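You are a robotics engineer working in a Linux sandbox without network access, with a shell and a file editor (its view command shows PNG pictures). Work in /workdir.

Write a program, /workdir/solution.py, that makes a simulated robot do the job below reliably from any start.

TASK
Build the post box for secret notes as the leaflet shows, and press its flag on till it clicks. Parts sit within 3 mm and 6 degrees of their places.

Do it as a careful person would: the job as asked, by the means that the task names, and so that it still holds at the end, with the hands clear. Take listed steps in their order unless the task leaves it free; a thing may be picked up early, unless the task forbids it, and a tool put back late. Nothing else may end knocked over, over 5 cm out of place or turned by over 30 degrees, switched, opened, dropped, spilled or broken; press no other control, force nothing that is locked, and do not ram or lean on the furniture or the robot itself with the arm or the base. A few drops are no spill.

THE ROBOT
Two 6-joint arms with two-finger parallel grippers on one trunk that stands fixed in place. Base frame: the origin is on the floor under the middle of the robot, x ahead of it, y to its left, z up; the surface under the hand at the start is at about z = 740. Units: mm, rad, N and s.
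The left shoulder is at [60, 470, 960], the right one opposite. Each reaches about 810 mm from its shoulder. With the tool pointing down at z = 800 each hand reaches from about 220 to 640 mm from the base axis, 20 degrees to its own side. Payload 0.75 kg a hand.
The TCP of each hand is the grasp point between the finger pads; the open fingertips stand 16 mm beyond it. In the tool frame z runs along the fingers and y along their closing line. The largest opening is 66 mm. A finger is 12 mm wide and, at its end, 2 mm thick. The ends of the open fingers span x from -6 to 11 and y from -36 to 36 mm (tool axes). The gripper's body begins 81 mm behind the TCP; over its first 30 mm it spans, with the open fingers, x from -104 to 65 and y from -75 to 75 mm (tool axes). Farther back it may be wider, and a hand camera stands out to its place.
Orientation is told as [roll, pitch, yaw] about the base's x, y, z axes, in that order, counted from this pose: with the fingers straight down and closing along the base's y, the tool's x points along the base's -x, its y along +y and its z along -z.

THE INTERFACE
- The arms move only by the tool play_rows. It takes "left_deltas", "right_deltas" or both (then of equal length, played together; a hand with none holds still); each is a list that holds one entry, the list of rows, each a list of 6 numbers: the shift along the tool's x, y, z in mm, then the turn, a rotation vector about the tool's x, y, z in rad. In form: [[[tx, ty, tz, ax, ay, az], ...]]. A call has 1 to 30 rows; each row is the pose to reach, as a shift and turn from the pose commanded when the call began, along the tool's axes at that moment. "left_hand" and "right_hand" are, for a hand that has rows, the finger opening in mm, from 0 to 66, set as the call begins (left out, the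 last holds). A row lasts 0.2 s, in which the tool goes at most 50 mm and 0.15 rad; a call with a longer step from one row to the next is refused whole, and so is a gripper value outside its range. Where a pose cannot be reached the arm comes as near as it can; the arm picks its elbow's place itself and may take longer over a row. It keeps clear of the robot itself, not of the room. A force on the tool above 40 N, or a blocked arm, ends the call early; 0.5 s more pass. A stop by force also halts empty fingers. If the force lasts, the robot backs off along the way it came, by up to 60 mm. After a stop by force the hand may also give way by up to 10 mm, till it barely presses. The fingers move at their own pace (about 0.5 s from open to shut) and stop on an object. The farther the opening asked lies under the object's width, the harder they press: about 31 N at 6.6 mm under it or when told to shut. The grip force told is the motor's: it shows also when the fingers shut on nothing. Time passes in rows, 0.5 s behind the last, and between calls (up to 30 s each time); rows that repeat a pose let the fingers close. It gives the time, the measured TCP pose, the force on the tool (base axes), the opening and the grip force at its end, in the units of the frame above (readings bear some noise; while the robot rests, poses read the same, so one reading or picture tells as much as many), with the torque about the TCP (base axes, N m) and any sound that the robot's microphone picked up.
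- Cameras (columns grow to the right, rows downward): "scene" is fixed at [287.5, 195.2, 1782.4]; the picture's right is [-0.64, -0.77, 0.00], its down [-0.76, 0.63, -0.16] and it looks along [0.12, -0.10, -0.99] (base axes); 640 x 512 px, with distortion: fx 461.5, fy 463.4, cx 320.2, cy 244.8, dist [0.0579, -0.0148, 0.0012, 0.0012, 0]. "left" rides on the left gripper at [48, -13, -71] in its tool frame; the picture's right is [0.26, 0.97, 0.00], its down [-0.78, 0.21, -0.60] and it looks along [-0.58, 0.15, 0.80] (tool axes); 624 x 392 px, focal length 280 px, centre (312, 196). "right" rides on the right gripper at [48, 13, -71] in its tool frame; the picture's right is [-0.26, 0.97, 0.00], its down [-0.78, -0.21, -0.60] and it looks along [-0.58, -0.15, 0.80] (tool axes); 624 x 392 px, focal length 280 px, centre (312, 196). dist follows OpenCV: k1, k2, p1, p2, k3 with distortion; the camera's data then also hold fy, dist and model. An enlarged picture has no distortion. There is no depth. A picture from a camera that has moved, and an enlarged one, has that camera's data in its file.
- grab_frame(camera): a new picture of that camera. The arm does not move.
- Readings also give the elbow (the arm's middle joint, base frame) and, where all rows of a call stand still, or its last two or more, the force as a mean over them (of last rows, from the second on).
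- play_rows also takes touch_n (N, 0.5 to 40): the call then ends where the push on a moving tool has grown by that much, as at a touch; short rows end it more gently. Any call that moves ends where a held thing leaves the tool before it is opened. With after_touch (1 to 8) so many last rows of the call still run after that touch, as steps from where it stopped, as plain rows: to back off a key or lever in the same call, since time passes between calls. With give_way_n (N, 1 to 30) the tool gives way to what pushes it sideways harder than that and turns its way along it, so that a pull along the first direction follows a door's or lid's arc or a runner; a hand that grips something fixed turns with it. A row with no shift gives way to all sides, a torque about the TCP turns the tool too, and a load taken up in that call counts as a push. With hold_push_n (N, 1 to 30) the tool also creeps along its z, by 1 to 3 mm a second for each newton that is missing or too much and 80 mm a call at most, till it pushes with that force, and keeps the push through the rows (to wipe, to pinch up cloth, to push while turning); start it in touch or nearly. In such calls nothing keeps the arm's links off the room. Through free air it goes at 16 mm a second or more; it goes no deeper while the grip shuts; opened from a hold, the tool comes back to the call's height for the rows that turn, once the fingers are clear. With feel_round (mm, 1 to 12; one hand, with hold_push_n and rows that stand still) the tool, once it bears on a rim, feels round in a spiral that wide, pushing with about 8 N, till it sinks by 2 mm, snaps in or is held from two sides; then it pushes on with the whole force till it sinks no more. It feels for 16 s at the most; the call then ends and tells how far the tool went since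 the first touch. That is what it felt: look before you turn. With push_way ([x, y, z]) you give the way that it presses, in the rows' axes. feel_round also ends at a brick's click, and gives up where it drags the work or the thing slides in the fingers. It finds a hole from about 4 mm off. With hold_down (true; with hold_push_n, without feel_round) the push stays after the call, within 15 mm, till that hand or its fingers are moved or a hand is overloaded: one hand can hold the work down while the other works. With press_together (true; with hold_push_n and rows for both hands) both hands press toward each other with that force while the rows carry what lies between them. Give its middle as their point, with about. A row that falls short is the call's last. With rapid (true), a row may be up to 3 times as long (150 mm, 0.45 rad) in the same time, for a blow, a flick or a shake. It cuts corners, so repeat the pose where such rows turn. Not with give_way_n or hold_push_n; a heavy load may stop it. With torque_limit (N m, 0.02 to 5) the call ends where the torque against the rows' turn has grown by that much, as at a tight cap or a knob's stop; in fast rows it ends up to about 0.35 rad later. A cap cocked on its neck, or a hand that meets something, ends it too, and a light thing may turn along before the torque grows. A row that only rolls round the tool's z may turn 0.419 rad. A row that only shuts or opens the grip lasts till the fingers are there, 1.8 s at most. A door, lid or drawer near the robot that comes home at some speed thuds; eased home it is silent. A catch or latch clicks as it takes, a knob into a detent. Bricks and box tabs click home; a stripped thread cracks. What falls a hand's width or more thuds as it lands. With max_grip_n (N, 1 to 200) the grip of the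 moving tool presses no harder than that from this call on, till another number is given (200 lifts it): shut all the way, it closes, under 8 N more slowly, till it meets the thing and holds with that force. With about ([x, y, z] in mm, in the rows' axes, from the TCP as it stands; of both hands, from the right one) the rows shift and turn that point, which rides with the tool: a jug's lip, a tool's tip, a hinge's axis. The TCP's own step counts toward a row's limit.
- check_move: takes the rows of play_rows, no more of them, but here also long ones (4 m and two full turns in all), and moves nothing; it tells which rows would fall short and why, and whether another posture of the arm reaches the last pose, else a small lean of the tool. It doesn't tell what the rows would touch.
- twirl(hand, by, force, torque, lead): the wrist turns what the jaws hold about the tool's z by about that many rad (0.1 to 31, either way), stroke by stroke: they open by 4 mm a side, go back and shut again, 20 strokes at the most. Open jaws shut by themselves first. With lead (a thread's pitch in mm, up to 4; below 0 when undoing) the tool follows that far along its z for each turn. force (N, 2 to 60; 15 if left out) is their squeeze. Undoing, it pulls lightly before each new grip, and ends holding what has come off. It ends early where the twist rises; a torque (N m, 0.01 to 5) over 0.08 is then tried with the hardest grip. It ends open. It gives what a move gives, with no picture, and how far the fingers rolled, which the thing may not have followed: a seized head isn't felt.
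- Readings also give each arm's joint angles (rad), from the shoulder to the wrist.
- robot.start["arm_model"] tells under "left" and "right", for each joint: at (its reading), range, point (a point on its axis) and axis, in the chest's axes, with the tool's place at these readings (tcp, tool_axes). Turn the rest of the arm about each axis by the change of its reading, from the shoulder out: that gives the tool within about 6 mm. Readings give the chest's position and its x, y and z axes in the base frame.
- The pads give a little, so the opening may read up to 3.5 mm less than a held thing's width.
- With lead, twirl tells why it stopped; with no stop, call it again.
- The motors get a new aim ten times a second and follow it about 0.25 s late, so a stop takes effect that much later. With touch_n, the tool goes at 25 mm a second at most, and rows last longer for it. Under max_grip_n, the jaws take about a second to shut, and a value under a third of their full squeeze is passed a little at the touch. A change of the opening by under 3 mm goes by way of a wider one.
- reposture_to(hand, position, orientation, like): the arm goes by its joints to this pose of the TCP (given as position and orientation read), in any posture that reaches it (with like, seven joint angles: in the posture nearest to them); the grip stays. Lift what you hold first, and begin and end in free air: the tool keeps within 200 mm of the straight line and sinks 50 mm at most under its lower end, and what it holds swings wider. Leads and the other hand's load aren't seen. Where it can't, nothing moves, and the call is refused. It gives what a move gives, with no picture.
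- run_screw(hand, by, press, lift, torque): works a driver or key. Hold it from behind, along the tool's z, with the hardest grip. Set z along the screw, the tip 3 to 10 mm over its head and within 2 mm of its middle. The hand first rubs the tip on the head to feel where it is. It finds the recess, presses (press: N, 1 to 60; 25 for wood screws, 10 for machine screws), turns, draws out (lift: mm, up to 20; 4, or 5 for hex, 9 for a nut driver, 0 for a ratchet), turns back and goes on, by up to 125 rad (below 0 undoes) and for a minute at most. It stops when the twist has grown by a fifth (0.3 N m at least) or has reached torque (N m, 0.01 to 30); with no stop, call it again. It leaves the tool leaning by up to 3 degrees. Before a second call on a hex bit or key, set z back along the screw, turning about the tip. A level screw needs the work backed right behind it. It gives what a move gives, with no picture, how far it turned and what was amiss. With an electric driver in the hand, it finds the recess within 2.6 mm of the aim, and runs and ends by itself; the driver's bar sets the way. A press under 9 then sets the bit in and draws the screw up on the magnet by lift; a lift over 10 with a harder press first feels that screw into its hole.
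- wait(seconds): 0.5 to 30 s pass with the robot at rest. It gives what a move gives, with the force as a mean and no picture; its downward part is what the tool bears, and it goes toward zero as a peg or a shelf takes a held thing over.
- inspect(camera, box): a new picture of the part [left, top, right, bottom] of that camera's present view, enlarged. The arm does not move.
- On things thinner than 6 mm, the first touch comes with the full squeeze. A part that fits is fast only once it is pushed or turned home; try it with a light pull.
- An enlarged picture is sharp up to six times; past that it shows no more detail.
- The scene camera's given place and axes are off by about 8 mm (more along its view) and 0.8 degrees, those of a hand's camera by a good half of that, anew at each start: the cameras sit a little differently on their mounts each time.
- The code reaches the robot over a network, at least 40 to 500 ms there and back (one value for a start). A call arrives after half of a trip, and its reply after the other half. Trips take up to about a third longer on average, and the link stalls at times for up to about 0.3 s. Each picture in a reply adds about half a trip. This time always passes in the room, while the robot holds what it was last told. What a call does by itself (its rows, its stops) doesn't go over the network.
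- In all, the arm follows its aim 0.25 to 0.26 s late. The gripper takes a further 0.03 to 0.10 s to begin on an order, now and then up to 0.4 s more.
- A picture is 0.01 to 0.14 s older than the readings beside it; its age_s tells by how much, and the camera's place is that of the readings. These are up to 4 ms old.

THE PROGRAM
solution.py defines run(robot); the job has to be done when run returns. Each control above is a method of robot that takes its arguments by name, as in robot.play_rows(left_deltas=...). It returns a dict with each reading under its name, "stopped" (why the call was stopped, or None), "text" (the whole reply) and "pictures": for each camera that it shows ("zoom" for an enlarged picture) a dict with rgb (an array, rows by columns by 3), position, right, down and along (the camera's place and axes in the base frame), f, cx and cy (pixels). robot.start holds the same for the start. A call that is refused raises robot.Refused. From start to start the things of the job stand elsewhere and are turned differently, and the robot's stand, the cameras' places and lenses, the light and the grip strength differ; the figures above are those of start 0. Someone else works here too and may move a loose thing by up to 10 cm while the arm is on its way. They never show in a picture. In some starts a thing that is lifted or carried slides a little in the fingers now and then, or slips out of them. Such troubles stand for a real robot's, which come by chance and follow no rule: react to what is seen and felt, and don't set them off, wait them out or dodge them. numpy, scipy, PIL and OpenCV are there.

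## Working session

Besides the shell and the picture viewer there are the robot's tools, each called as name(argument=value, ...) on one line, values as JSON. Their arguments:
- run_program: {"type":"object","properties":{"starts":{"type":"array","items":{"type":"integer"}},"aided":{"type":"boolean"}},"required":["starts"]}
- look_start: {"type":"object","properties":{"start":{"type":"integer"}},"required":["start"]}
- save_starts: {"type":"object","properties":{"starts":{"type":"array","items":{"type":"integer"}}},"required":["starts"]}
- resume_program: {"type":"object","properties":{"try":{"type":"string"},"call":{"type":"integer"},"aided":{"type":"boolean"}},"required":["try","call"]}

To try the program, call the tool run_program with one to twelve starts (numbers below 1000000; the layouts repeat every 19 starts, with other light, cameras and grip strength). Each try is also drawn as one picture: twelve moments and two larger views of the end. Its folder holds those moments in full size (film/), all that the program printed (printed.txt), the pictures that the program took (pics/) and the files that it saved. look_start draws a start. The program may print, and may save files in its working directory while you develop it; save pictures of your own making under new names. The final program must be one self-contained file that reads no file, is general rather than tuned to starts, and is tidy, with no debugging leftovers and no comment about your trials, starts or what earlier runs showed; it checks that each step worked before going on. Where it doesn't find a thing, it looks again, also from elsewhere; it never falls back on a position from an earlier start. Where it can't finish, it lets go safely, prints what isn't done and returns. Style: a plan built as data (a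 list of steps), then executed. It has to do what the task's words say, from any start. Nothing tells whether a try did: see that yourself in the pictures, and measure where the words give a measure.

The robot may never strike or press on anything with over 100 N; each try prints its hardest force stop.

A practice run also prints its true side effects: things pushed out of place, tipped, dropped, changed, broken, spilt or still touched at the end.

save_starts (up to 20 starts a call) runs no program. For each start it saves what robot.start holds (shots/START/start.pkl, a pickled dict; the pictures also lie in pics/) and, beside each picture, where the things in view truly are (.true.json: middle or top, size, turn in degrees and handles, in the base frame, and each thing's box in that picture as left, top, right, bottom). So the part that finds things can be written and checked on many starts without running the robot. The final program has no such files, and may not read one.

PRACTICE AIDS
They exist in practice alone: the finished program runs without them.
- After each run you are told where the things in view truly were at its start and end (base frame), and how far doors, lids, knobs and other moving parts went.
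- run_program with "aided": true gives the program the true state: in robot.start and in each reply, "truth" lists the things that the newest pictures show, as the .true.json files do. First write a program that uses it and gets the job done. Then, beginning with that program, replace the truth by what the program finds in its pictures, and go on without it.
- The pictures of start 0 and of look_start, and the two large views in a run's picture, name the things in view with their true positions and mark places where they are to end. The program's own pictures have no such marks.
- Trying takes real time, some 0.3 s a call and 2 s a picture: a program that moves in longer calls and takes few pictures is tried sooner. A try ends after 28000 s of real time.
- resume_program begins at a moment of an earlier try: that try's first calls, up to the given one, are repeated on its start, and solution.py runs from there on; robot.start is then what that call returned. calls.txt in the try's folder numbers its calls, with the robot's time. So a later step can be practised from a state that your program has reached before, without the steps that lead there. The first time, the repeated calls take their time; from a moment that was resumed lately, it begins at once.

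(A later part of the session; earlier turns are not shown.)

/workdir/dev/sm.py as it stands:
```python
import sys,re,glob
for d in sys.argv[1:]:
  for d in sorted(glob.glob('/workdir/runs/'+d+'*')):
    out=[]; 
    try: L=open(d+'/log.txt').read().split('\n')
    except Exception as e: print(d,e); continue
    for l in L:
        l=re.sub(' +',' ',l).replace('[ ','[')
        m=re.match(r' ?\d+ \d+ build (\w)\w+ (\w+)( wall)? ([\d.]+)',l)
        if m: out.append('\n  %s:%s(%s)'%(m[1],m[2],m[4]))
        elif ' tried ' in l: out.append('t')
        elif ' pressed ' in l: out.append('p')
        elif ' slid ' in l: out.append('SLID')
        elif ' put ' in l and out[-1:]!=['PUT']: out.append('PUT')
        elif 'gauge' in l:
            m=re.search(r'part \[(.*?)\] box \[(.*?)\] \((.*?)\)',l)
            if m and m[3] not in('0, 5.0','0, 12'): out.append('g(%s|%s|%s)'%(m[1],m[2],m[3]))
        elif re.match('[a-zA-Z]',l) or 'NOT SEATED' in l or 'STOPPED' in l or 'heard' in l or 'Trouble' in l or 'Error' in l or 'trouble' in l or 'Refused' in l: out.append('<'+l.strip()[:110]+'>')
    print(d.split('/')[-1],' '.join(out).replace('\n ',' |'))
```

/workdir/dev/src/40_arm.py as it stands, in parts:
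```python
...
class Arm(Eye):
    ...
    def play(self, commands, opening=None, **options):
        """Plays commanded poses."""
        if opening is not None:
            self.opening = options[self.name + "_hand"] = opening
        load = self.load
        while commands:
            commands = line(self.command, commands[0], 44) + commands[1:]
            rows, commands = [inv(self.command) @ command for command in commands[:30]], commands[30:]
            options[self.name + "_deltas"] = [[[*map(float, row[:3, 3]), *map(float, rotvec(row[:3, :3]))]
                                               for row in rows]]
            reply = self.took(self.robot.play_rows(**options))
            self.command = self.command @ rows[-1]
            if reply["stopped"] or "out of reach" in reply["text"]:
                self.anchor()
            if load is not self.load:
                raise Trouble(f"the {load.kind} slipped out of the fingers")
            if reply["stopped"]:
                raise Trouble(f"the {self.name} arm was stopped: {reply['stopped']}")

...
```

run_program(starts=[121,126,127,130,131,133,134,135,136,137,138,139])

```text
start 121: the program ran to its end; ended at 1270 s after 503 calls; force stops 0; side effects: none; picture: runs/037_start121/film.png
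truly, at the start (base frame, mm): post box base middle [480.0, 84.0, 750.0], turned 31.0 degrees; grooved post middle [302.0, 251.0, 785.0], turned -86.0 degrees; grooved post middle [400.0, 379.0, 785.0], turned -12.0 degrees; grooved post middle [361.0, 248.0, 785.0], turned -114.0 degrees; grooved post middle [423.0, 326.0, 785.0], turned -147.0 degrees; slotted wall middle [378.0, -55.0, 783.0], turned -90.0 degrees; plywood wall middle [454.0, -55.0, 783.0], turned -90.0 degrees; plywood wall middle [416.0, -55.0, 783.0], turned -90.0 degrees; plywood wall middle [492.0, -55.0, 783.0], turned -90.0 degrees; post box roof middle [550.0, 320.0, 765.0], turned -138.0 degrees; flag middle [548.0, -160.0, 769.0], turned 168.0 degrees; stick-on wax seal middle [462.0, 555.0, 787.0], turned -90.0 degrees; seal holder middle [493.0, 555.0, 762.0], turned -90.0 degrees; note bundle middle [445.0, -295.0, 748.0], turned -6.0 degrees; creased sheet right corner middle [392.0, 663.0, 751.0], turned to -16.0 degrees (shut -180.0, open 0.0); pink mailer left inner wall middle [413.0, -404.0, 741.0], turned to 0.0 degrees (shut 90.0, open 0.0)
truly, at the end (base frame, mm): post box base middle [322.0, 73.0, 750.0], turned -1.0 degrees; grooved post middle [279.0, 31.0, 791.0], turned -1.0 degrees; grooved post middle [365.0, 114.0, 791.0], turned 179.0 degrees; grooved post middle [280.0, 115.0, 791.0], turned -91.0 degrees; grooved post middle [363.0, 30.0, 791.0], turned 89.0 degrees; slotted wall middle [322.0, 115.0, 797.0], turned 179.0 degrees; plywood wall middle [364.0, 72.0, 797.0], turned -91.0 degrees; post box roof middle [322.0, 73.0, 855.0], turned 89.0 degrees; flag middle [322.0, 65.0, 902.0], turned 179.0 degrees; pink mailer left front ear middle [330.0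, -472.0, 741.0], turned to -0.0 degrees (shut 90.0, open 0.0); stick-on wax seal middle [462.0, 555.0, 787.0], turned -90.0 degrees; pink mailer left outer wall middle [413.0, -466.0, 741.0], turned to -0.0 degrees (shut 90.0, open 0.0); pink mailer front wall middle [329.0, -580.0, 741.0], turned to 0.0 degrees (shut 90.0, open 0.0); pink mailer left wall top middle [413.0, -435.0, 741.0], turned to 0.0 degrees (shut 90.0, open 0.0); pink mailer left inner wall middle [413.0, -404.0, 741.0], turned to 0.0 degrees (shut 90.0, open 0.0); pink mailer middle [413.0, -580.0, 741.0], turned -90.0 degrees
truly, parts that move: creased sheet right corner turns from -180 (shut) to 0 (open) degrees: -16 at the start, -16 to -16 on the way, -16 at the end; pink mailer left inner wall turns from 90 (shut) to 0 (open) degrees: 0 at the start, 0 to 0 on the way, 0 at the end; pink mailer left front ear turns from 90 (shut) to 0 (open) degrees: -0 at the start, -0 to -0 on the way, -0 at the end; pink mailer front wall turns from 90 (shut) to 0 (open) degrees: 0 at the start, 0 to 0 on the way, 0 at the end; pink mailer left outer wall turns from 90 (shut) to 0 (open) degrees: -0 at the start, -0 to -0 on the way, -0 at the end; pink mailer left wall top turns from 90 (shut) to 0 (open) degrees: 0 at the start, 0 to 0 on the way, 0 at the end; creased sheet front flap turns from 180 (shut) to 0 (open) degrees: 17.9 at the start, 17.9 to 17.9 on the way, 17.9 at the end; pink mailer left back ear turns from 90 (shut) to 0 (open) degrees: 0 at the start, 0 to 0 on the way, 0 at the end

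start 126: the program ran to its end; ended at 1056 s after 502 calls; force stops 0; side effects: none; picture: runs/037_start126/film.png
truly, at the start (base frame, mm): post box base middle [369.0, -93.0, 750.0], turned -124.0 degrees; grooved post middle [334.0, 29.0, 785.0], turned -100.0 degrees; grooved post middle [350.0, 160.0, 785.0], turned -5.0 degrees; grooved post middle [405.0, 60.0, 785.0], turned -85.0 degrees; grooved post middle [337.0, 110.0, 785.0], turned -174.0 degrees; slotted wall middle [378.0, -255.0, 783.0], turned -90.0 degrees; plywood wall middle [454.0, -255.0, 783.0], turned -90.0 degrees; plywood wall middle [416.0, -255.0, 783.0], turned -90.0 degrees; plywood wall middle [492.0, -255.0, 783.0], turned -90.0 degrees; post box roof middle [617.0, 146.0, 765.0], turned -81.0 degrees; flag middle [526.0, 39.0, 769.0], turned -19.0 degrees; note bundle middle [445.0, -495.0, 748.0], turned -6.0 degrees; stick-on wax seal middle [462.0, 355.0, 787.0], turned -90.0 degrees
truly, at the end (base frame, mm): post box base middle [331.0, -1.0, 750.0], turned -89.0 degrees; grooved post middle [373.0, 42.0, 791.0], turned -179.0 degrees; grooved post middle [290.0, -43.0, 791.0], turned 1.0 degrees; grooved post middle [289.0, 41.0, 791.0], turned -90.0 degrees; grooved post middle [374.0, -42.0, 791.0], turned 91.0 degrees; slotted wall middle [374.0, 0.0, 797.0], turned 91.0 degrees; plywood wall middle [289.0, -2.0, 797.0], turned 90.0 degrees; plywood wall middle [331.0, 41.0, 797.0], turned 1.0 degrees; plywood wall middle [333.0, -43.0, 797.0], turned 1.0 degrees; post box roof middle [333.0, -1.0, 855.0], turned -89.0 degrees; flag middle [324.0, -1.0, 902.0], turned 91.0 degrees; creased sheet right corner middle [392.0, 463.0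, 751.0], turned to -16.0 degrees (shut -180.0, open 0.0); note bundle middle [445.0, -495.0, 748.0], turned -6.0 degrees; stick-on wax seal middle [462.0, 355.0, 787.0], turned -90.0 degrees; creased sheet front flap middle [409.0, 580.0, 750.0], turned to 17.9 degrees (shut 180.0, open 0.0); pink mailer left inner wall middle [413.0, -604.0, 741.0], turned to 0.0 degrees (shut 90.0, open 0.0)
truly, parts that move: creased sheet right corner turns from -180 (shut) to 0 (open) degrees: -16 at the start, -16 to -16 on the way, -16 at the end; creased sheet front flap turns from 180 (shut) to 0 (open) degrees: 17.9 at the start, 17.9 to 17.9 on the way, 17.9 at the end; pink mailer left inner wall turns from 90 (shut) to 0 (open) degrees: 0 at the start, 0 to 0 on the way, 0 at the end; pink mailer left wall top turns from 90 (shut) to 0 (open) degrees: 0 at the start, 0 to 0 on the way, 0 at the end; pink mailer left outer wall turns from 90 (shut) to 0 (open) degrees: -0 at the start, -0 to -0 on the way, -0 at the end; pink mailer left back ear turns from 90 (shut) to 0 (open) degrees: 0 at the start, 0 to 0 on the way, 0 at the end

start 127: the program ran to its end; ended at 1207 s after 530 calls; force stops 0; side effects: none; picture: runs/037_start127/film.png
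truly, at the start (base frame, mm): post box base middle [493.0, -125.0, 750.0], turned 91.0 degrees; grooved post middle [326.0, 72.0, 785.0], turned -72.0 degrees; grooved post middle [290.0, 9.0, 785.0], turned -21.0 degrees; grooved post middle [562.0, 30.0, 785.0], turned -119.0 degrees; grooved post middle [438.0, 155.0, 785.0], turned -162.0 degrees; slotted wall middle [378.0, -255.0, 783.0], turned -90.0 degrees; plywood wall middle [454.0, -255.0, 783.0], turned -90.0 degrees; plywood wall middle [416.0, -255.0, 783.0], turned -90.0 degrees; plywood wall middle [492.0, -255.0, 783.0], turned -90.0 degrees; post box roof middle [550.0, 133.0, 765.0], turned 86.0 degrees; flag middle [568.0, -289.0, 769.0], turned 145.0 degrees; stick-on wax seal middle [462.0, 355.0, 787.0], turned -90.0 degrees; note bundle middle [445.0, -495.0, 748.0], turned -6.0 degrees; seal holder middle [493.0, 355.0, 762.0], turned -90.0 degrees; leaflet middle [741.0, -119.0, 873.0], turned -91.0 degrees
truly, at the end (base frame, mm): post box base middle [319.0, -96.0, 750.0], turned 90.0 degrees; grooved post middle [277.0, -54.0, 791.0], turned -90.0 degrees; grooved post middle [361.0, -54.0, 791.0], turned -180.0 degrees; grooved post middle [277.0, -138.0, 791.0], turned 0.0 degrees; grooved post middle [361.0, -138.0, 791.0], turned 90.0 degrees; slotted wall middle [318.0, -54.0, 797.0], turned 180.0 degrees; plywood wall middle [319.0, -138.0, 797.0], turned 0.0 degrees; plywood wall middle [277.0, -96.0, 797.0], turned -90.0 degrees; plywood wall middle [361.0, -96.0, 797.0], turned 90.0 degrees; post box roof middle [320.0, -97.0, 855.0], turned 0.0 degrees; flag middle [320.0, -105.0, 902.0], turned -180.0 degrees; creased sheet right corner middle [392.0, 463.0, 751.0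], turned to -16.0 degrees (shut -180.0, open 0.0); stick-on wax seal middle [462.0, 355.0, 787.0], turned -90.0 degrees; creased sheet front flap middle [409.0, 580.0, 750.0], turned to 17.9 degrees (shut 180.0, open 0.0); note bundle middle [445.0, -495.0, 748.0], turned -6.0 degrees; pink mailer left inner wall middle [413.0, -604.0, 741.0], turned to 0.0 degrees (shut 90.0, open 0.0)
truly, parts that move: creased sheet right corner turns from -180 (shut) to 0 (open) degrees: -16 at the start, -16 to -16 on the way, -16 at the end; creased sheet front flap turns from 180 (shut) to 0 (open) degrees: 17.9 at the start, 17.9 to 17.9 on the way, 17.9 at the end; pink mailer left inner wall turns from 90 (shut) to 0 (open) degrees: 0 at the start, 0 to 0 on the way, 0 at the end; pink mailer left wall top turns from 90 (shut) to 0 (open) degrees: 0 at the start, 0 to 0 on the way, 0 at the end; pink mailer left front ear turns from 90 (shut) to 0 (open) degrees: -0 at the start, -0 to -0 on the way, -0 at the end; pink mailer left outer wall turns from 90 (shut) to 0 (open) degrees: -0 at the start, -0 to -0 on the way, -0 at the end

start 130: the program ran to its end; ended at 1055 s after 474 calls; force stops 0; side effects: none; picture: runs/037_start130/film.png
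truly, at the start (base frame, mm): post box base middle [425.0, 33.0, 750.0], turned -23.0 degrees; grooved post middle [285.0, 88.0, 785.0], turned -51.0 degrees; grooved post middle [480.0, 182.0, 785.0], turned 24.0 degrees; grooved post middle [373.0, 184.0, 785.0], turned -55.0 degrees; grooved post middle [499.0, 235.0, 785.0], turned -162.0 degrees; slotted wall middle [378.0, -155.0, 783.0], turned -90.0 degrees; plywood wall middle [454.0, -155.0, 783.0], turned -90.0 degrees; plywood wall middle [416.0, -155.0, 783.0], turned -90.0 degrees; plywood wall middle [492.0, -155.0, 783.0], turned -90.0 degrees; post box roof middle [594.0, 249.0, 765.0], turned 4.0 degrees; flag middle [572.0, 120.0, 769.0], turned 38.0 degrees; stick-on wax seal middle [462.0, 455.0, 787.0], turned -90.0 degrees; seal holder middle [493.0, 455.0, 762.0], turned -90.0 degrees; note bundle middle [445.0, -395.0, 748.0], turned -6.0 degrees; creased sheet right corner middle [392.0, 563.0, 751.0], turned to -16.0 degrees (shut -180.0, open 0.0)
truly, at the end (base frame, mm): post box base middle [326.0, -21.0, 750.0], turned -2.0 degrees; grooved post middle [367.0, -64.0, 791.0], turned 88.0 degrees; grooved post middle [370.0, 20.0, 791.0], turned 178.0 degrees; grooved post middle [282.0, -61.0, 791.0], turned -2.0 degrees; grooved post middle [285.0, 23.0, 791.0], turned -92.0 degrees; plywood wall middle [324.0, -63.0, 797.0], turned -2.0 degrees; post box roof middle [325.0, -21.0, 855.0], turned -93.0 degrees; flag middle [317.0, -20.0, 902.0], turned 88.0 degrees; stick-on wax seal middle [462.0, 455.0, 787.0], turned -90.0 degrees; creased sheet right corner middle [392.0, 563.0, 751.0], turned to -16.0 degrees (shut -180.0, open 0.0); pink mailer left front ear middle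 [330.0, -572.0, 741.0], turned to -0.0 degrees (shut 90.0, open 0.0); pink mailer left inner wall middle [413.0, -504.0, 741.0], turned to 0.0 degrees (shut 90.0, open 0.0); pink mailer left wall top middle [413.0, -535.0, 741.0], turned to 0.0 degrees (shut 90.0, open 0.0); pink mailer left outer wall middle [413.0, -566.0, 741.0], turned to -0.0 degrees (shut 90.0, open 0.0); note bundle middle [445.0, -395.0, 748.0], turned -6.0 degrees; seal holder middle [493.0, 455.0, 762.0], turned -90.0 degrees
truly, parts that move: creased sheet right corner turns from -180 (shut) to 0 (open) degrees: -16 at the start, -16 to -16 on the way, -16 at the end; creased sheet front flap turns from 180 (shut) to 0 (open) degrees: 17.9 at the start, 17.9 to 17.9 on the way, 17.9 at the end; pink mailer left front ear turns from 90 (shut) to 0 (open) degrees: -0 at the start, -0 to -0 on the way, -0 at the end; pink mailer left inner wall turns from 90 (shut) to 0 (open) degrees: 0 at the start, 0 to 0 on the way, 0 at the end; pink mailer left wall top turns from 90 (shut) to 0 (open) degrees: 0 at the start, 0 to 0 on the way, 0 at the end; pink mailer left outer wall turns from 90 (shut) to 0 (open) degrees: -0 at the start, -0 to -0 on the way, -0 at the end

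start 131: the program ran to its end; ended at 1336 s after 561 calls; force stops 0; side effects: none; picture: runs/037_start131/film.png
truly, at the start (base frame, mm): post box base middle [533.0, -7.0, 750.0], turned 18.0 degrees; grooved post middle [351.0, 156.0, 785.0], turned 2.0 degrees; grooved post middle [488.0, 109.0, 785.0], turned -99.0 degrees; grooved post middle [442.0, 254.0, 785.0], turned -148.0 degrees; slotted wall middle [378.0, -155.0, 783.0], turned -90.0 degrees; plywood wall middle [454.0, -155.0, 783.0], turned -90.0 degrees; plywood wall middle [416.0, -155.0, 783.0], turned -90.0 degrees; plywood wall middle [492.0, -155.0, 783.0], turned -90.0 degrees; post box roof middle [553.0, 218.0, 765.0], turned -160.0 degrees; flag middle [410.0, -54.0, 769.0], turned -73.0 degrees; stick-on wax seal middle [462.0, 455.0, 787.0], turned -90.0 degrees; seal holder middle [493.0, 455.0, 762.0], turned -90.0 degrees; note bundle middle [445.0, -395.0, 748.0], turned -6.0 degrees; leaflet middle [777.0, 133.0, 873.0], turned -91.0 degrees
truly, at the end (base frame, mm): post box base middle [331.0, 3.0, 750.0], turned 6.0 degrees; grooved post middle [378.0, -34.0, 791.0], turned 96.0 degrees; grooved post middle [368.0, 50.0, 791.0], turned -173.0 degrees; grooved post middle [284.0, 41.0, 791.0], turned -83.0 degrees; plywood wall middle [289.0, -1.0, 797.0], turned 97.0 degrees; plywood wall middle [326.0, 45.0, 797.0], turned 6.0 degrees; plywood wall middle [336.0, -38.0, 797.0], turned 6.0 degrees; post box roof middle [331.0, 4.0, 855.0], turned -83.0 degrees; flag middle [323.0, 3.0, 902.0], turned 95.0 degrees; stick-on wax seal middle [462.0, 455.0, 787.0], turned -90.0 degrees; pink mailer left front ear middle [330.0, -572.0,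 741.0], turned to -0.0 degrees (shut 90.0, open 0.0); creased sheet right corner middle [392.0, 563.0, 751.0], turned to -16.0 degrees (shut -180.0, open 0.0); pink mailer left inner wall middle [413.0, -504.0, 741.0], turned to 0.0 degrees (shut 90.0, open 0.0); pink mailer left wall top middle [413.0, -535.0, 741.0], turned to 0.0 degrees (shut 90.0, open 0.0); pink mailer left outer wall middle [413.0, -566.0, 741.0], turned to -0.0 degrees (shut 90.0, open 0.0); note bundle middle [445.0, -395.0, 748.0], turned -6.0 degrees
truly, parts that move: creased sheet right corner turns from -180 (shut) to 0 (open) degrees: -16 at the start, -16 to -16 on the way, -16 at the end; creased sheet front flap turns from 180 (shut) to 0 (open) degrees: 17.9 at the start, 17.9 to 17.9 on the way, 17.9 at the end; pink mailer left front ear turns from 90 (shut) to 0 (open) degrees: -0 at the start, -0 to -0 on the way, -0 at the end; pink mailer left inner wall turns from 90 (shut) to 0 (open) degrees: 0 at the start, 0 to 0 on the way, 0 at the end; pink mailer left wall top turns from 90 (shut) to 0 (open) degrees: 0 at the start, 0 to 0 on the way, 0 at the end; pink mailer left outer wall turns from 90 (shut) to 0 (open) degrees: -0 at the start, -0 to -0 on the way, -0 at the end; pink mailer front wall turns from 90 (shut) to 0 (open) degrees: 0 at the start, 0 to 0 on the way, 0 at the end; creased sheet hem turns from 180 (shut) to 0 (open) degrees: 20 at the start, 20 to 20 on the way, 20 at the end

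start 133: the program ran to its end; ended at 1316 s after 558 calls; force stops 0; side effects: none; picture: runs/037_start133/film.png
truly, at the start (base frame, mm): post box base middle [596.0, -65.0, 750.0], turned 128.0 degrees; grooved post middle [476.0, 108.0, 785.0], turned -99.0 degrees; grooved post middle [284.0, 183.0, 785.0], turned 5.0 degrees; grooved post middle [425.0, 137.0, 785.0], turned -102.0 degrees; grooved post middle [415.0, 177.0, 785.0], turned -176.0 degrees; slotted wall middle [378.0, -105.0, 783.0], turned -90.0 degrees; plywood wall middle [454.0, -105.0, 783.0], turned -90.0 degrees; plywood wall middle [416.0, -105.0, 783.0], turned -90.0 degrees; plywood wall middle [492.0, -105.0, 783.0], turned -90.0 degrees; post box roof middle [572.0, 269.0, 765.0], turned 126.0 degrees; flag middle [313.0, -1.0, 769.0], turned -39.0 degrees; stick-on wax seal middle [462.0, 505.0, 787.0], turned -90.0 degrees; seal holder middle [493.0, 505.0, 762.0], turned -90.0 degrees; note bundle middle [445.0, -345.0, 748.0], turned -6.0 degrees
truly, at the end (base frame, mm): post box base middle [352.0, 26.0, 750.0], turned 103.0 degrees; grooved post middle [302.0, 57.0, 791.0], turned -77.0 degrees; grooved post middle [321.0, -25.0, 791.0], turned 13.0 degrees; grooved post middle [403.0, -6.0, 791.0], turned 103.0 degrees; grooved post middle [384.0, 76.0, 791.0], turned -167.0 degrees; slotted wall middle [363.0, -15.0, 797.0], turned 13.0 degrees; plywood wall middle [343.0, 67.0, 797.0], turned -167.0 degrees; plywood wall middle [394.0, 35.0, 797.0], turned 103.0 degrees; plywood wall middle [312.0, 16.0, 797.0], turned -77.0 degrees; post box roof middle [353.0, 25.0, 855.0], turned 13.0 degrees; flag middle [351.0, 33.0, 902.0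], turned 14.0 degrees; pink mailer left front ear middle [330.0, -522.0, 741.0], turned to -0.0 degrees (shut 90.0, open 0.0); stick-on wax seal middle [462.0, 505.0, 787.0], turned -90.0 degrees; pink mailer left inner wall middle [413.0, -454.0, 741.0], turned to 0.0 degrees (shut 90.0, open 0.0); pink mailer left wall top middle [413.0, -485.0, 741.0], turned to 0.0 degrees (shut 90.0, open 0.0); pink mailer left outer wall middle [413.0, -516.0, 741.0], turned to -0.0 degrees (shut 90.0, open 0.0)
truly, parts that move: creased sheet right corner turns from -180 (shut) to 0 (open) degrees: -16 at the start, -16 to -16 on the way, -16 at the end; creased sheet front flap turns from 180 (shut) to 0 (open) degrees: 17.9 at the start, 17.9 to 17.9 on the way, 17.9 at the end; pink mailer left front ear turns from 90 (shut) to 0 (open) degrees: -0 at the start, -0 to -0 on the way, -0 at the end; pink mailer left wall top turns from 90 (shut) to 0 (open) degrees: 0 at the start, 0 to 0 on the way, 0 at the end; pink mailer left inner wall turns from 90 (shut) to 0 (open) degrees: 0 at the start, 0 to 0 on the way, 0 at the end; pink mailer left outer wall turns from 90 (shut) to 0 (open) degrees: -0 at the start, -0 to -0 on the way, -0 at the end; pink mailer front wall turns from 90 (shut) to 0 (open) degrees: 0 at the start, 0 to 0 on the way, 0 at the end; pink mailer left back ear turns from 90 (shut) to 0 (open) degrees: 0 at the start, 0 to 0 on the way, 0 at the end

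start 134: the program ran to its end; ended at 1023 s after 480 calls; force stops 0; side effects: none; picture: runs/037_start134/film.png
truly, at the start (base frame, mm): post box base middle [418.0, -68.0, 750.0], turned 118.0 degrees; grooved post middle [306.0, 12.0, 785.0], turned -89.0 degrees; grooved post middle [332.0, 52.0, 785.0], turned -2.0 degrees; grooved post middle [412.0, 147.0, 785.0], turned -79.0 degrees; grooved post middle [479.0, 69.0, 785.0], turned -178.0 degrees; slotted wall middle [378.0, -205.0, 783.0], turned -90.0 degrees; plywood wall middle [454.0, -205.0, 783.0], turned -90.0 degrees; plywood wall middle [416.0, -205.0, 783.0], turned -90.0 degrees; plywood wall middle [492.0, -205.0, 783.0], turned -90.0 degrees; post box roof middle [546.0, 221.0, 765.0], turned -68.0 degrees; flag middle [619.0, 79.0, 769.0], turned -65.0 degrees; note bundle middle [445.0, -445.0, 748.0], turned -6.0 degrees; stick-on wax seal middle [462.0, 405.0, 787.0], turned -90.0 degrees; seal holder middle [493.0, 405.0, 762.0], turned -90.0 degrees; pink mailer left inner wall middle [413.0, -554.0, 741.0], turned to 0.0 degrees (shut 90.0, open 0.0)
truly, at the end (base frame, mm): post box base middle [332.0, -8.0, 750.0], turned 94.0 degrees; grooved post middle [377.0, -47.0, 791.0], turned 94.0 degrees; grooved post middle [371.0, 37.0, 791.0], turned -176.0 degrees; grooved post middle [293.0, -52.0, 791.0], turned 4.0 degrees; grooved post middle [287.0, 32.0, 791.0], turned -86.0 degrees; slotted wall middle [374.0, -5.0, 797.0], turned 94.0 degrees; plywood wall middle [335.0, -50.0, 797.0], turned 4.0 degrees; post box roof middle [333.0, -8.0, 855.0], turned -176.0 degrees; flag middle [324.0, -9.0, 902.0], turned 96.0 degrees; creased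 sheet right corner middle [392.0, 513.0, 751.0], turned to -16.0 degrees (shut -180.0, open 0.0); stick-on wax seal middle [462.0, 405.0, 787.0], turned -90.0 degrees; note bundle middle [445.0, -445.0, 748.0], turned -6.0 degrees; pink mailer left inner wall middle [413.0, -554.0, 741.0], turned to 0.0 degrees (shut 90.0, open 0.0); pink mailer left front ear middle [330.0, -622.0, 741.0], turned to -0.0 degrees (shut 90.0, open 0.0); pink mailer left wall top middle [413.0, -585.0, 741.0], turned to 0.0 degrees (shut 90.0, open 0.0); seal holder middle [493.0, 405.0, 762.0], turned -90.0 degrees
truly, parts that move: pink mailer left inner wall turns from 90 (shut) to 0 (open) degrees: 0 at the start, 0 to 0 on the way, 0 at the end; creased sheet right corner turns from -180 (shut) to 0 (open) degrees: -16 at the start, -16 to -16 on the way, -16 at the end; creased sheet front flap turns from 180 (shut) to 0 (open) degrees: 17.9 at the start, 17.9 to 17.9 on the way, 17.9 at the end; pink mailer left front ear turns from 90 (shut) to 0 (open) degrees: -0 at the start, -0 to -0 on the way, -0 at the end; pink mailer left wall top turns from 90 (shut) to 0 (open) degrees: 0 at the start, 0 to 0 on the way, 0 at the end; pink mailer left outer wall turns from 90 (shut) to 0 (open) degrees: -0 at the start, -0 to -0 on the way, -0 at the end

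start 135: the program ran to its end; ended at 1137 s after 487 calls; force stops 0; side effects: wj flag is still touched; picture: runs/037_start135/film.png
truly, at the start (base frame, mm): post box base middle [462.0, -3.0, 750.0], turned 171.0 degrees; grooved post middle [332.0, 73.0, 785.0], turned -98.0 degrees; grooved post middle [291.0, 174.0, 785.0], turned 35.0 degrees; grooved post middle [355.0, 0.0, 785.0], turned -115.0 degrees; grooved post middle [393.0, 194.0, 785.0], turned 143.0 degrees; slotted wall middle [328.0, -205.0, 783.0], turned -90.0 degrees; plywood wall middle [404.0, -205.0, 783.0], turned -90.0 degrees; plywood wall middle [366.0, -205.0, 783.0], turned -90.0 degrees; plywood wall middle [442.0, -205.0, 783.0], turned -90.0 degrees; post box roof middle [555.0, 223.0, 765.0], turned 89.0 degrees; flag middle [580.0, 35.0, 769.0], turned -36.0 degrees; stick-on wax seal middle [412.0, 405.0, 787.0], turned -90.0 degrees; seal holder middle [443.0, 405.0, 762.0], turned -90.0 degrees; note bundle middle [395.0, -445.0, 748.0], turned -6.0 degrees; creased sheet right corner middle [342.0, 513.0, 751.0], turned to -16.0 degrees (shut -180.0, open 0.0); leaflet middle [771.0, -59.0, 873.0], turned -92.0 degrees
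truly, at the end (base frame, mm): post box base middle [313.0, 5.0, 750.0], turned -158.0 degrees; grooved post middle [289.0, -50.0, 791.0], turned 22.0 degrees; grooved post middle [258.0, 28.0, 791.0], turned -68.0 degrees; plywood wall middle [274.0, -10.0, 797.0], turned 112.0 degrees; post box roof middle [313.0, 4.0, 855.0], turned 22.0 degrees; flag middle [307.0, 481.0, 1001.0], turned 1.0 degrees; stick-on wax seal middle [412.0, 405.0, 787.0], turned -90.0 degrees; creased sheet right corner middle [342.0, 513.0, 751.0], turned to -16.0 degrees (shut -180.0, open 0.0); note bundle middle [395.0, -445.0, 748.0], turned -6.0 degrees; pink mailer left inner wall middle [363.0, -554.0, 741.0], turned to 0.0 degrees (shut 90.0, open 0.0); seal holder middle [443.0, 405.0, 762.0], turned -90.0 degrees; pink mailer left wall top middle [363.0, -585.0, 741.0], turned to 0.0 degrees (shut 90.0, open 0.0); creased sheet front flap middle [359.0, 630.0, 750.0], turned to 17.9 degrees (shut 180.0, open 0.0); pink mailer left front ear middle [280.0, -622.0, 741.0], turned to -0.0 degrees (shut 90.0, open 0.0); pink mailer left outer wall middle [363.0, -616.0, 741.0], turned to -0.0 degrees (shut 90.0, open 0.0); creased sheet middle [435.0, 630.0, 740.0], turned -90.0 degrees
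truly, parts that move: creased sheet right corner turns from -180 (shut) to 0 (open) degrees: -16 at the start, -16 to -16 on the way, -16 at the end; creased sheet front flap turns from 180 (shut) to 0 (open) degrees: 17.9 at the start, 17.9 to 17.9 on the way, 17.9 at the end; pink mailer left inner wall turns from 90 (shut) to 0 (open) degrees: 0 at the start, 0 to 0 on the way, 0 at the end; pink mailer left wall top turns from 90 (shut) to 0 (open) degrees: 0 at the start, 0 to 0 on the way, 0 at the end; pink mailer left outer wall turns from 90 (shut) to 0 (open) degrees: -0 at the start, -0 to -0 on the way, -0 at the end; pink mailer left back ear turns from 90 (shut) to 0 (open) degrees: 0 at the start, 0 to 0 on the way, 0 at the end; pink mailer left front ear turns from 90 (shut) to 0 (open) degrees: -0 at the start, -0 to -0 on the way, -0 at the end

start 136: the program ran to its end; ended at 1286 s after 559 calls; force stops 0; side effects: none; picture: runs/037_start136/film.png
truly, at the start (base frame, mm): post box base middle [444.0, -84.0, 750.0], turned -20.0 degrees; grooved post middle [338.0, 24.0, 785.0], turned -96.0 degrees; grooved post middle [420.0, 184.0, 785.0], turned 19.0 degrees; grooved post middle [464.0, 52.0, 785.0], turned -99.0 degrees; grooved post middle [412.0, 39.0, 785.0], turned 159.0 degrees; slotted wall middle [378.0, -255.0, 783.0], turned -90.0 degrees; plywood wall middle [454.0, -255.0, 783.0], turned -90.0 degrees; plywood wall middle [416.0, -255.0, 783.0], turned -90.0 degrees; plywood wall middle [492.0, -255.0, 783.0], turned -90.0 degrees; post box roof middle [569.0, 157.0, 765.0], turned -75.0 degrees; flag middle [286.0, -116.0, 769.0], turned 28.0 degrees; note bundle middle [445.0, -495.0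, 748.0], turned -6.0 degrees
truly, at the end (base frame, mm): post box base middle [360.0, -31.0, 750.0], turned 42.0 degrees; grooved post middle [364.0, 29.0, 791.0], turned -138.0 degrees; grooved post middle [419.0, -34.0, 791.0], turned 132.0 degrees; grooved post middle [301.0, -27.0, 791.0], turned -48.0 degrees; grooved post middle [357.0, -90.0, 791.0], turned 42.0 degrees; slotted wall middle [329.0, -59.0, 797.0], turned -49.0 degrees; plywood wall middle [392.0, -3.0, 797.0], turned 132.0 degrees; plywood wall middle [388.0, -62.0, 797.0], turned 42.0 degrees; plywood wall middle [332.0, 1.0, 797.0], turned 42.0 degrees; post box roof middle [361.0, -31.0, 855.0], turned -138.0 degrees; flag middle [368.0, -26.0, 902.0], turned -52.0 degrees; creased sheet right corner middle [392.0, 463.0, 751.0], turned to -16.0 degrees (shut -180.0, open 0.0); stick-on wax seal middle [462.0, 355.0, 787.0], turned -90.0 degrees; creased sheet front flap middle [409.0, 580.0, 750.0], turned to 17.9 degrees (shut 180.0, open 0.0); note bundle middle [445.0, -495.0, 748.0], turned -6.0 degrees; pink mailer left inner wall middle [413.0, -604.0, 741.0], turned to 0.0 degrees (shut 90.0, open 0.0)
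truly, parts that move: creased sheet right corner turns from -180 (shut) to 0 (open) degrees: -16 at the start, -16 to -16 on the way, -16 at the end; creased sheet front flap turns from 180 (shut) to 0 (open) degrees: 17.9 at the start, 17.9 to 17.9 on the way, 17.9 at the end; pink mailer left inner wall turns from 90 (shut) to 0 (open) degrees: 0 at the start, 0 to 0 on the way, 0 at the end; pink mailer left wall top turns from 90 (shut) to 0 (open) degrees: 0 at the start, 0 to 0 on the way, 0 at the end; pink mailer left outer wall turns from 90 (shut) to 0 (open) degrees: -0 at the start, -0 to -0 on the way, -0 at the end; pink mailer left back ear turns from 90 (shut) to 0 (open) degrees: 0 at the start, 0 to 0 on the way, 0 at the end

start 137: the program ran to its end; ended at 763 s after 393 calls; force stops 0; side effects: wj flag is still touched; picture: runs/037_start137/film.png
truly, at the start (base frame, mm): post box base middle [392.0, 116.0, 750.0], turned 83.0 degrees; grooved post middle [421.0, 282.0, 785.0], turned -116.0 degrees; grooved post middle [327.0, 254.0, 785.0], turned 25.0 degrees; grooved post middle [498.0, 220.0, 785.0], turned -109.0 degrees; grooved post middle [400.0, 217.0, 785.0], turned -153.0 degrees; slotted wall middle [328.0, -105.0, 783.0], turned -90.0 degrees; plywood wall middle [404.0, -105.0, 783.0], turned -90.0 degrees; plywood wall middle [366.0, -105.0, 783.0], turned -90.0 degrees; plywood wall middle [442.0, -105.0, 783.0], turned -90.0 degrees; post box roof middle [518.0, 350.0, 765.0], turned -99.0 degrees; flag middle [528.0, 18.0, 769.0], turned -62.0 degrees; note bundle middle [395.0, -345.0, 748.0], turned -6.0 degrees
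truly, at the end (base frame, mm): post box base middle [392.0, 116.0, 750.0], turned 83.0 degrees; grooved post middle [439.0, 153.0, 791.0], turned 172.0 degrees; grooved post middle [429.0, 69.0, 791.0], turned 83.0 degrees; grooved post middle [345.0, 80.0, 791.0], turned -7.0 degrees; grooved post middle [356.0, 163.0, 791.0], turned -7.0 degrees; slotted wall middle [328.0, -105.0, 783.0], turned -90.0 degrees; plywood wall middle [404.0, -105.0, 783.0], turned -90.0 degrees; plywood wall middle [366.0, -105.0, 783.0], turned -90.0 degrees; plywood wall middle [442.0, -105.0, 783.0], turned -90.0 degrees; post box roof middle [518.0, 350.0, 765.0], turned -99.0 degrees; flag middle [317.0, -473.0, 1003.0], turned -134.0 degrees; stick-on wax seal middle [412.0, 505.0, 787.0], turned -90.0 degrees; pink mailer left front ear middle [280.0, -522.0, 741.0], turned to -0.0 degrees (shut 90.0, open 0.0); pink mailer left inner wall middle [363.0, -454.0, 741.0], turned to 0.0 degrees (shut 90.0, open 0.0); pink mailer left wall top middle [363.0, -485.0, 741.0], turned to 0.0 degrees (shut 90.0, open 0.0); pink mailer left outer wall middle [363.0, -515.0, 741.0], turned to -0.0 degrees (shut 90.0, open 0.0)
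truly, parts that move: creased sheet right corner turns from -180 (shut) to 0 (open) degrees: -16 at the start, -16 to -16 on the way, -16 at the end; creased sheet front flap turns from 180 (shut) to 0 (open) degrees: 17.9 at the start, 17.9 to 17.9 on the way, 17.9 at the end; pink mailer left front ear turns from 90 (shut) to 0 (open) degrees: -0 at the start, -0 to -0 on the way, -0 at the end; pink mailer left wall top turns from 90 (shut) to 0 (open) degrees: 0 at the start, 0 to 0 on the way, 0 at the end; pink mailer left inner wall turns from 90 (shut) to 0 (open) degrees: 0 at the start, 0 to 0 on the way, 0 at the end; pink mailer left outer wall turns from 90 (shut) to 0 (open) degrees: -0 at the start, -0 to -0 on the way, -0 at the end

start 138: the program ran to its end; ended at 1294 s after 607 calls; force stops 0; side effects: none; picture: runs/037_start138/film.png
truly, at the start (base frame, mm): post box base middle [477.0, 55.0, 750.0], turned 69.0 degrees; grooved post middle [411.0, 170.0, 785.0], turned -71.0 degrees; grooved post middle [481.0, 233.0, 785.0], turned -34.0 degrees; grooved post middle [530.0, 167.0, 785.0], turned -98.0 degrees; grooved post middle [523.0, 236.0, 785.0], turned -174.0 degrees; slotted wall middle [478.0, -155.0, 783.0], turned -90.0 degrees; plywood wall middle [554.0, -155.0, 783.0], turned -90.0 degrees; plywood wall middle [516.0, -155.0, 783.0], turned -90.0 degrees; plywood wall middle [592.0, -155.0, 783.0], turned -90.0 degrees; post box roof middle [671.0, 215.0, 765.0], turned 133.0 degrees; flag middle [414.0, -132.0, 769.0], turned -32.0 degrees; creased sheet left corner middle [492.0, 797.0, 751.0], turned to -16.0 degrees (shut -180.0, open 0.0); creased sheet front flap middle [509.0,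 680.0, 750.0], turned to 17.9 degrees (shut 180.0, open 0.0); creased sheet middle [585.0, 680.0, 740.0], turned -90.0 degrees; creased sheet hem middle [657.0, 680.0, 749.0], turned to 20.0 degrees (shut 180.0, open 0.0); stick-on wax seal middle [562.0, 455.0, 787.0], turned -90.0 degrees
truly, at the end (base frame, mm): post box base middle [416.0, -28.0, 750.0], turned 96.0 degrees; grooved post middle [453.0, 18.0, 791.0], turned -174.0 degrees; grooved post middle [370.0, 9.0, 791.0], turned -84.0 degrees; grooved post middle [462.0, -65.0, 791.0], turned 96.0 degrees; slotted wall middle [458.0, -23.0, 797.0], turned 96.0 degrees; plywood wall middle [412.0, 14.0, 797.0], turned -174.0 degrees; post box roof middle [416.0, -28.0, 855.0], turned 97.0 degrees; flag middle [408.0, -29.0, 902.0], turned 96.0 degrees; pink mailer left front ear middle [430.0, -572.0, 741.0], turned to -0.0 degrees (shut 90.0, open 0.0); pink mailer left inner wall middle [513.0, -504.0, 741.0], turned to 0.0 degrees (shut 90.0, open 0.0); stick-on wax seal middle [562.0, 455.0, 787.0], turned -90.0 degrees; pink mailer left wall top middle [513.0, -535.0, 741.0], turned to 0.0 degrees (shut 90.0, open 0.0); pink mailer left outer wall middle [513.0, -566.0, 741.0], turned to -0.0 degrees (shut 90.0, open 0.0); pink mailer front wall middle [429.0, -680.0, 741.0], turned to 0.0 degrees (shut 90.0, open 0.0); note bundle middle [545.0, -395.0, 748.0], turned -6.0 degrees; seal holder middle [593.0, 455.0, 762.0], turned -90.0 degrees
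truly, parts that move: creased sheet left corner turns from -180 (shut) to 0 (open) degrees: -16 at the start, -16 to -16 on the way, -16 at the end; creased sheet front flap turns from 180 (shut) to 0 (open) degrees: 17.9 at the start, 17.9 to 17.9 on the way, 17.9 at the end; creased sheet hem turns from 180 (shut) to 0 (open) degrees: 20 at the start, 20 to 20 on the way, 20 at the end; pink mailer left front ear turns from 90 (shut) to 0 (open) degrees: -0 at the start, -0 to -0 on the way, -0 at the end; pink mailer left inner wall turns from 90 (shut) to 0 (open) degrees: 0 at the start, 0 to 0 on the way, 0 at the end; pink mailer left wall top turns from 90 (shut) to 0 (open) degrees: 0 at the start, 0 to 0 on the way, 0 at the end; pink mailer left outer wall turns from 90 (shut) to 0 (open) degrees: -0 at the start, -0 to -0 on the way, -0 at the end; pink mailer front wall turns from 90 (shut) to 0 (open) degrees: 0 at the start, 0 to 0 on the way, 0 at the end

start 139: the program ran to its end; ended at 1153 s after 520 calls; force stops 1, the hardest at 40 N; side effects: none; picture: runs/037_start139/film.png
truly, at the start (base frame, mm): post box base middle [423.0, 9.0, 750.0], turned 179.0 degrees; grooved post middle [280.0, 26.0, 785.0], turned -100.0 degrees; grooved post middle [384.0, 227.0, 785.0], turned -19.0 degrees; grooved post middle [504.0, 114.0, 785.0], turned -60.0 degrees; grooved post middle [349.0, 117.0, 785.0], turned 174.0 degrees; slotted wall middle [328.0, -205.0, 783.0], turned -90.0 degrees; plywood wall middle [404.0, -205.0, 783.0], turned -90.0 degrees; plywood wall middle [366.0, -205.0, 783.0], turned -90.0 degrees; plywood wall middle [442.0, -205.0, 783.0], turned -90.0 degrees; post box roof middle [488.0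, 228.0, 765.0], turned 158.0 degrees; flag middle [297.0, -68.0, 769.0], turned 143.0 degrees; note bundle middle [395.0, -445.0, 748.0], turned -6.0 degrees
truly, at the end (base frame, mm): post box base middle [312.0, 16.0, 750.0], turned -171.0 degrees; grooved post middle [347.0, 64.0, 791.0], turned -171.0 degrees; grooved post middle [360.0, -19.0, 791.0], turned 99.0 degrees; grooved post middle [264.0, 51.0, 791.0], turned -81.0 degrees; grooved post middle [277.0, -32.0, 791.0], turned 9.0 degrees; slotted wall middle [354.0, 22.0, 797.0], turned 99.0 degrees; plywood wall middle [271.0, 10.0, 797.0], turned 99.0 degrees; plywood wall middle [305.0, 58.0, 797.0], turned 9.0 degrees; plywood wall middle [318.0, -26.0, 797.0], turned 9.0 degrees; post box roof middle [313.0, 16.0, 855.0], turned 99.0 degrees; flag middle [304.0, 14.0, 902.0], turned 98.0 degrees; stick-on wax seal middle [412.0, 405.0, 787.0], turned -90.0 degrees; creased sheet right corner middle [342.0, 513.0, 751.0], turned to -16.0 degrees (shut -180.0, open 0.0); note bundle middle [395.0, -445.0, 748.0], turned -6.0 degrees; pink mailer left inner wall middle [363.0, -554.0, 741.0], turned to 0.0 degrees (shut 90.0, open 0.0); seal holder middle [443.0, 405.0, 762.0], turned -90.0 degrees
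truly, parts that move: creased sheet right corner turns from -180 (shut) to 0 (open) degrees: -16 at the start, -16 to -16 on the way, -16 at the end; creased sheet front flap turns from 180 (shut) to 0 (open) degrees: 17.9 at the start, 17.9 to 17.9 on the way, 17.9 at the end; pink mailer left inner wall turns from 90 (shut) to 0 (open) degrees: 0 at the start, 0 to 0 on the way, 0 at the end; pink mailer left wall top turns from 90 (shut) to 0 (open) degrees: 0 at the start, 0 to 0 on the way, 0 at the end; pink mailer left front ear turns from 90 (shut) to 0 (open) degrees: -0 at the start, -0 to -0 on the way, -0 at the end; pink mailer left outer wall turns from 90 (shut) to 0 (open) degrees: -0 at the start, -0 to -0 on the way, -0 at the end
```

```bash
cd /workdir; python dev/sm.py 037_ | sed 's/stand the \(\w*\) post in the base/P\1/g; s/ play_rows//g; s/; the commanded pose is[^>]*//g' | cut -c1-900
```

```text
037_start121 SLID  | l:post(0.02) t  | l:post(0.02) t t p  | l:post(0.02) t t t  | l:post(0.02) t  | r:yellow(0.47) t  | l:blue(0.28) t SLID  | r:blue(1.23) t  | l:red(0.02) t  | l:roof(0.02) t  | r:flag(0.65) t <call 497 heard: snap> <The post box is built.> <real time 1579 cpu 167>
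037_start126  | r:post(0.08) g(0.81, 0.7|0.9, 0.9|-0.15, 14) t t  | r:post(0.28) t  | r:post(0.28) t t t SLID  | l:post(0.13) t  | r:yellow(0.02) t  | r:blue(0.85) t t  | r:blue(0.02) t  | r:red(0.3) t  | l:roof(0.28) t  | l:flag(1.16) t <call 496 heard: snap> <The post box is built.> <real time 1428 cpu 154>
037_start127 SLID  | r:post(0.03) t t  | r:post(0.02) t t SLID  | l:post(0.5) t p SLID PUT  | l:post(1.43) t  | r:yellow(0.02) t  | r:blue(0.02) t  | r:blue(0.02) t  | r:red(0.02) t  | l:roof(0.78) t  | r:flag(0.02) t <call 524 heard: snap> <The post box is built.> <real time 1484 cpu 152>
037_start130 SLID  | r:post(0.07) t t  | l:post(0.28) t  | l:post(0.02) t g(0.52, 0.51|0.75, 0.92|0, 30) g(0.64, 0.57|0.75, 0.93|0, 14) t  | l:post(0.02) t  | r:yellow(0.02) t  | r:blue(0.49) t  | r:blue(0.02) g(0.09, 0.77|0.84, 0.84|0, 30) g(0.06, 0.58|0.83, 0.85|0, 30) t  | r:red(0.07) t  | l:roof(0.12) t  | l:flag(0.45) t <call 468 heard: snap> <The post box is built.> <real time 1396 cpu 156>
037_start131 PUT SLID  | l:post(0.46) g(0.28, 0.72|0.41, 0.78|0, 30) g(0.21, 0.82|0.36, 0.77|0, 30) g(0.24, 0.86|0.57, 0.75|0, 30) t t p  | l:post(0.09) g(0.51, 0.71|0.91, 0.88|0, 30) g(0.54, 0.55|0.91, 0.9|0, 30) t g(0.45, 0.56|0.9, 0.9|0, 30) p p p  | l:post(0.02) t t t  | l:post(0.02) t  | r:yellow(0.02) t  | r:blue(0.72) t <slide the first blue wall in at a side: the blue wall doesn't sit right>  | l:blue(0.02) g(0.26, 0.63|0.91, 0.9|0, 30) t  | r:blue(0.02) t  | r:red(0.35) t  | l:roof(0.03) t  | r:flag(0.08) t <call 555 heard: snap> <The post box is built.> <real time 1597 cpu 179>
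037_start133 PUT SLID  | l:post(1.69) t SLID  | l:post(0.32) t  | l:post(0.07) g(0.29, 0.4|0.9, 0.87|0, 30) <Pthird: can't make out the post at the box>  | l:post(0.26) t  | l:post(0.09) t  | r:yellow(1.27) t  | r:blue(1.07) t t  | r:blue(0.12) t  | r:red(0.11) t  | l:roof(0.02) t  | l:flag(0.02) t <call 552 heard: snap> <The post box is built.> <real time 1554 cpu 160>
037_start134  | r:post(0.75) t  | l:post(0.39) t t SLID  | l:post(0.1) t  | l:post(0.02) t  | r:yellow(0.02) t  | r:blue(0.67) t  | r:blue(0.02) t  | r:red(0.3) t  | l:roof(0.03) t PUT  | l:flag(0.31) t <call 473 heard: snap> <The post box is built.> <real time 1370 cpu 137>
037_start135 SLID  | r:post(0.48) g(0.61, 0.59|0.79, 0.86|0, 30) t  | r:post(0.39) t SLID  | l:post(0.17) g(0.65, 0.35|0.92, 0.93|0, 30) g(0.51, 0.33|0.91, 0.92|0, 30) g(0.51, 0.38|0.91, 0.9|0, 30) t g(0.51, 0.33|0.89, 0.91|0, 30) p  | l:post(0.02) t  | r:yellow(0.02) t  | r:blue(0.33) t  | r:blue(0.02) t  | r:red(0.45) t  | l:roof(0.02) t PUT <press the flag on till it clicks: no room to put the flag down> PUT <press the flag on till it clicks: no room to put the flag down> PUT <press the flag on till it clicks: no room to put the flag down> <Not done: press the flag on till it clicks; take the hands away> <real time 1454 cpu 168>
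037_start136 PUT SLID  | r:post(0.03) t  | r:post(0.48) t SLID  | l:post(0.42) g(0.38, 0.74|0.31, 0.95|0, 30) g(0.33, 0.79|0.17, 0.92|0, 30) g(0.77, 0.76|0.91, 0.94|-0.15, 14) t t SLID  | l:post(0.02) t  | r:yellow(0.48) t  | r:blue(0.05) g(0.26, 0.77|0.87, 0.78|0.15, 14) g(0.27, 0.53|0.82, 0.8|0, 30) t SLID <slide the second blue wall in at the other side: the base did not come along>  | r:blue(0.15) t  | r:red(0.02) t  | l:roof(0.31) t  | r:flag(0.03) g(0.23, 0.65|0.76, 0.73|0, 30) t <call 551 heard: snap> t <The post box is built.> <real time 1597 cpu 202>
037_start137  | l:post(0.04) <call 122 STOPPED stopped in row 3 (left hand): the held thing left the tool> <Pfirst: the right arm was stopped: stopped in row 3 (left hand): the held thing left> <Pfirst: the post slipped out of the fingers> PUT  | l:post(0.04) t  | l:post(0.02) t  | l:post(0.02) t  | l:post(0.02) t PUT  | l:yellow(1.44) <slide the yellow wall in at the back: the yellow wall is not where it was>  | l:yellow(1.44) <slide the yellow wall in at the back: the yellow wall is not where it was>  | l:yellow(1.44) <slide the yellow wall in at the back: the yellow wall is not where it was>  | l:yellow(1.44) <slide the yellow wall in at the back: the yellow wall is not where it was>  | l:yellow(1.44) <slide the yellow wall in at the back: the yellow wall is not where it was> PUT <real time 1265 cpu 167>
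037_start138 PUT  | l:post(0.69) t t t t  | l:post(0.22) t  | l:post(0.04) t SLID PUT  | l:post(2.11) t t t SLID  | r:yellow(0.09) t  | r:blue(1.04) t g(0.0, 0.39|0.8, 0.8|0, 30) p  | r:blue(0.28) g(0.31, 0.58|0.86, 0.88|0, 30) g(0.19, 0.19|0.85, 0.86|0, 30) <slide the second blue wall in at the other side: can't make out the blue wall at the box>  | r:blue(0.28) g(0.21, 0.71|0.9, 0.9|0, 30) t  | r:red(1.04) t  | l:roof(0.83) t  | r:flag(0.28) t <call 601 heard: snap> <The post box is built.> <real time 1609 cpu 172>
037_start139 PUT <call 86 STOPPED stopped in row 1 (right hand): the force on the tool passed its limit at 40 N (the r> <Pfirst: the right arm was stopped: stopped in row 1 (right hand): the force on the t> SLID  | r:post(0.02) t t t  | r:post(0.81) t SLID  | l:post(0.22) t  | l:post(0.02) t  | r:yellow(0.02) t  | r:blue(0.84) t  | r:blue(0.02) t  | r:red(0.43) t  | l:roof(0.02) t  | r:flag(0.25) t <call 514 heard: snap> <The post box is built.> <real time 1507 cpu 162>
```

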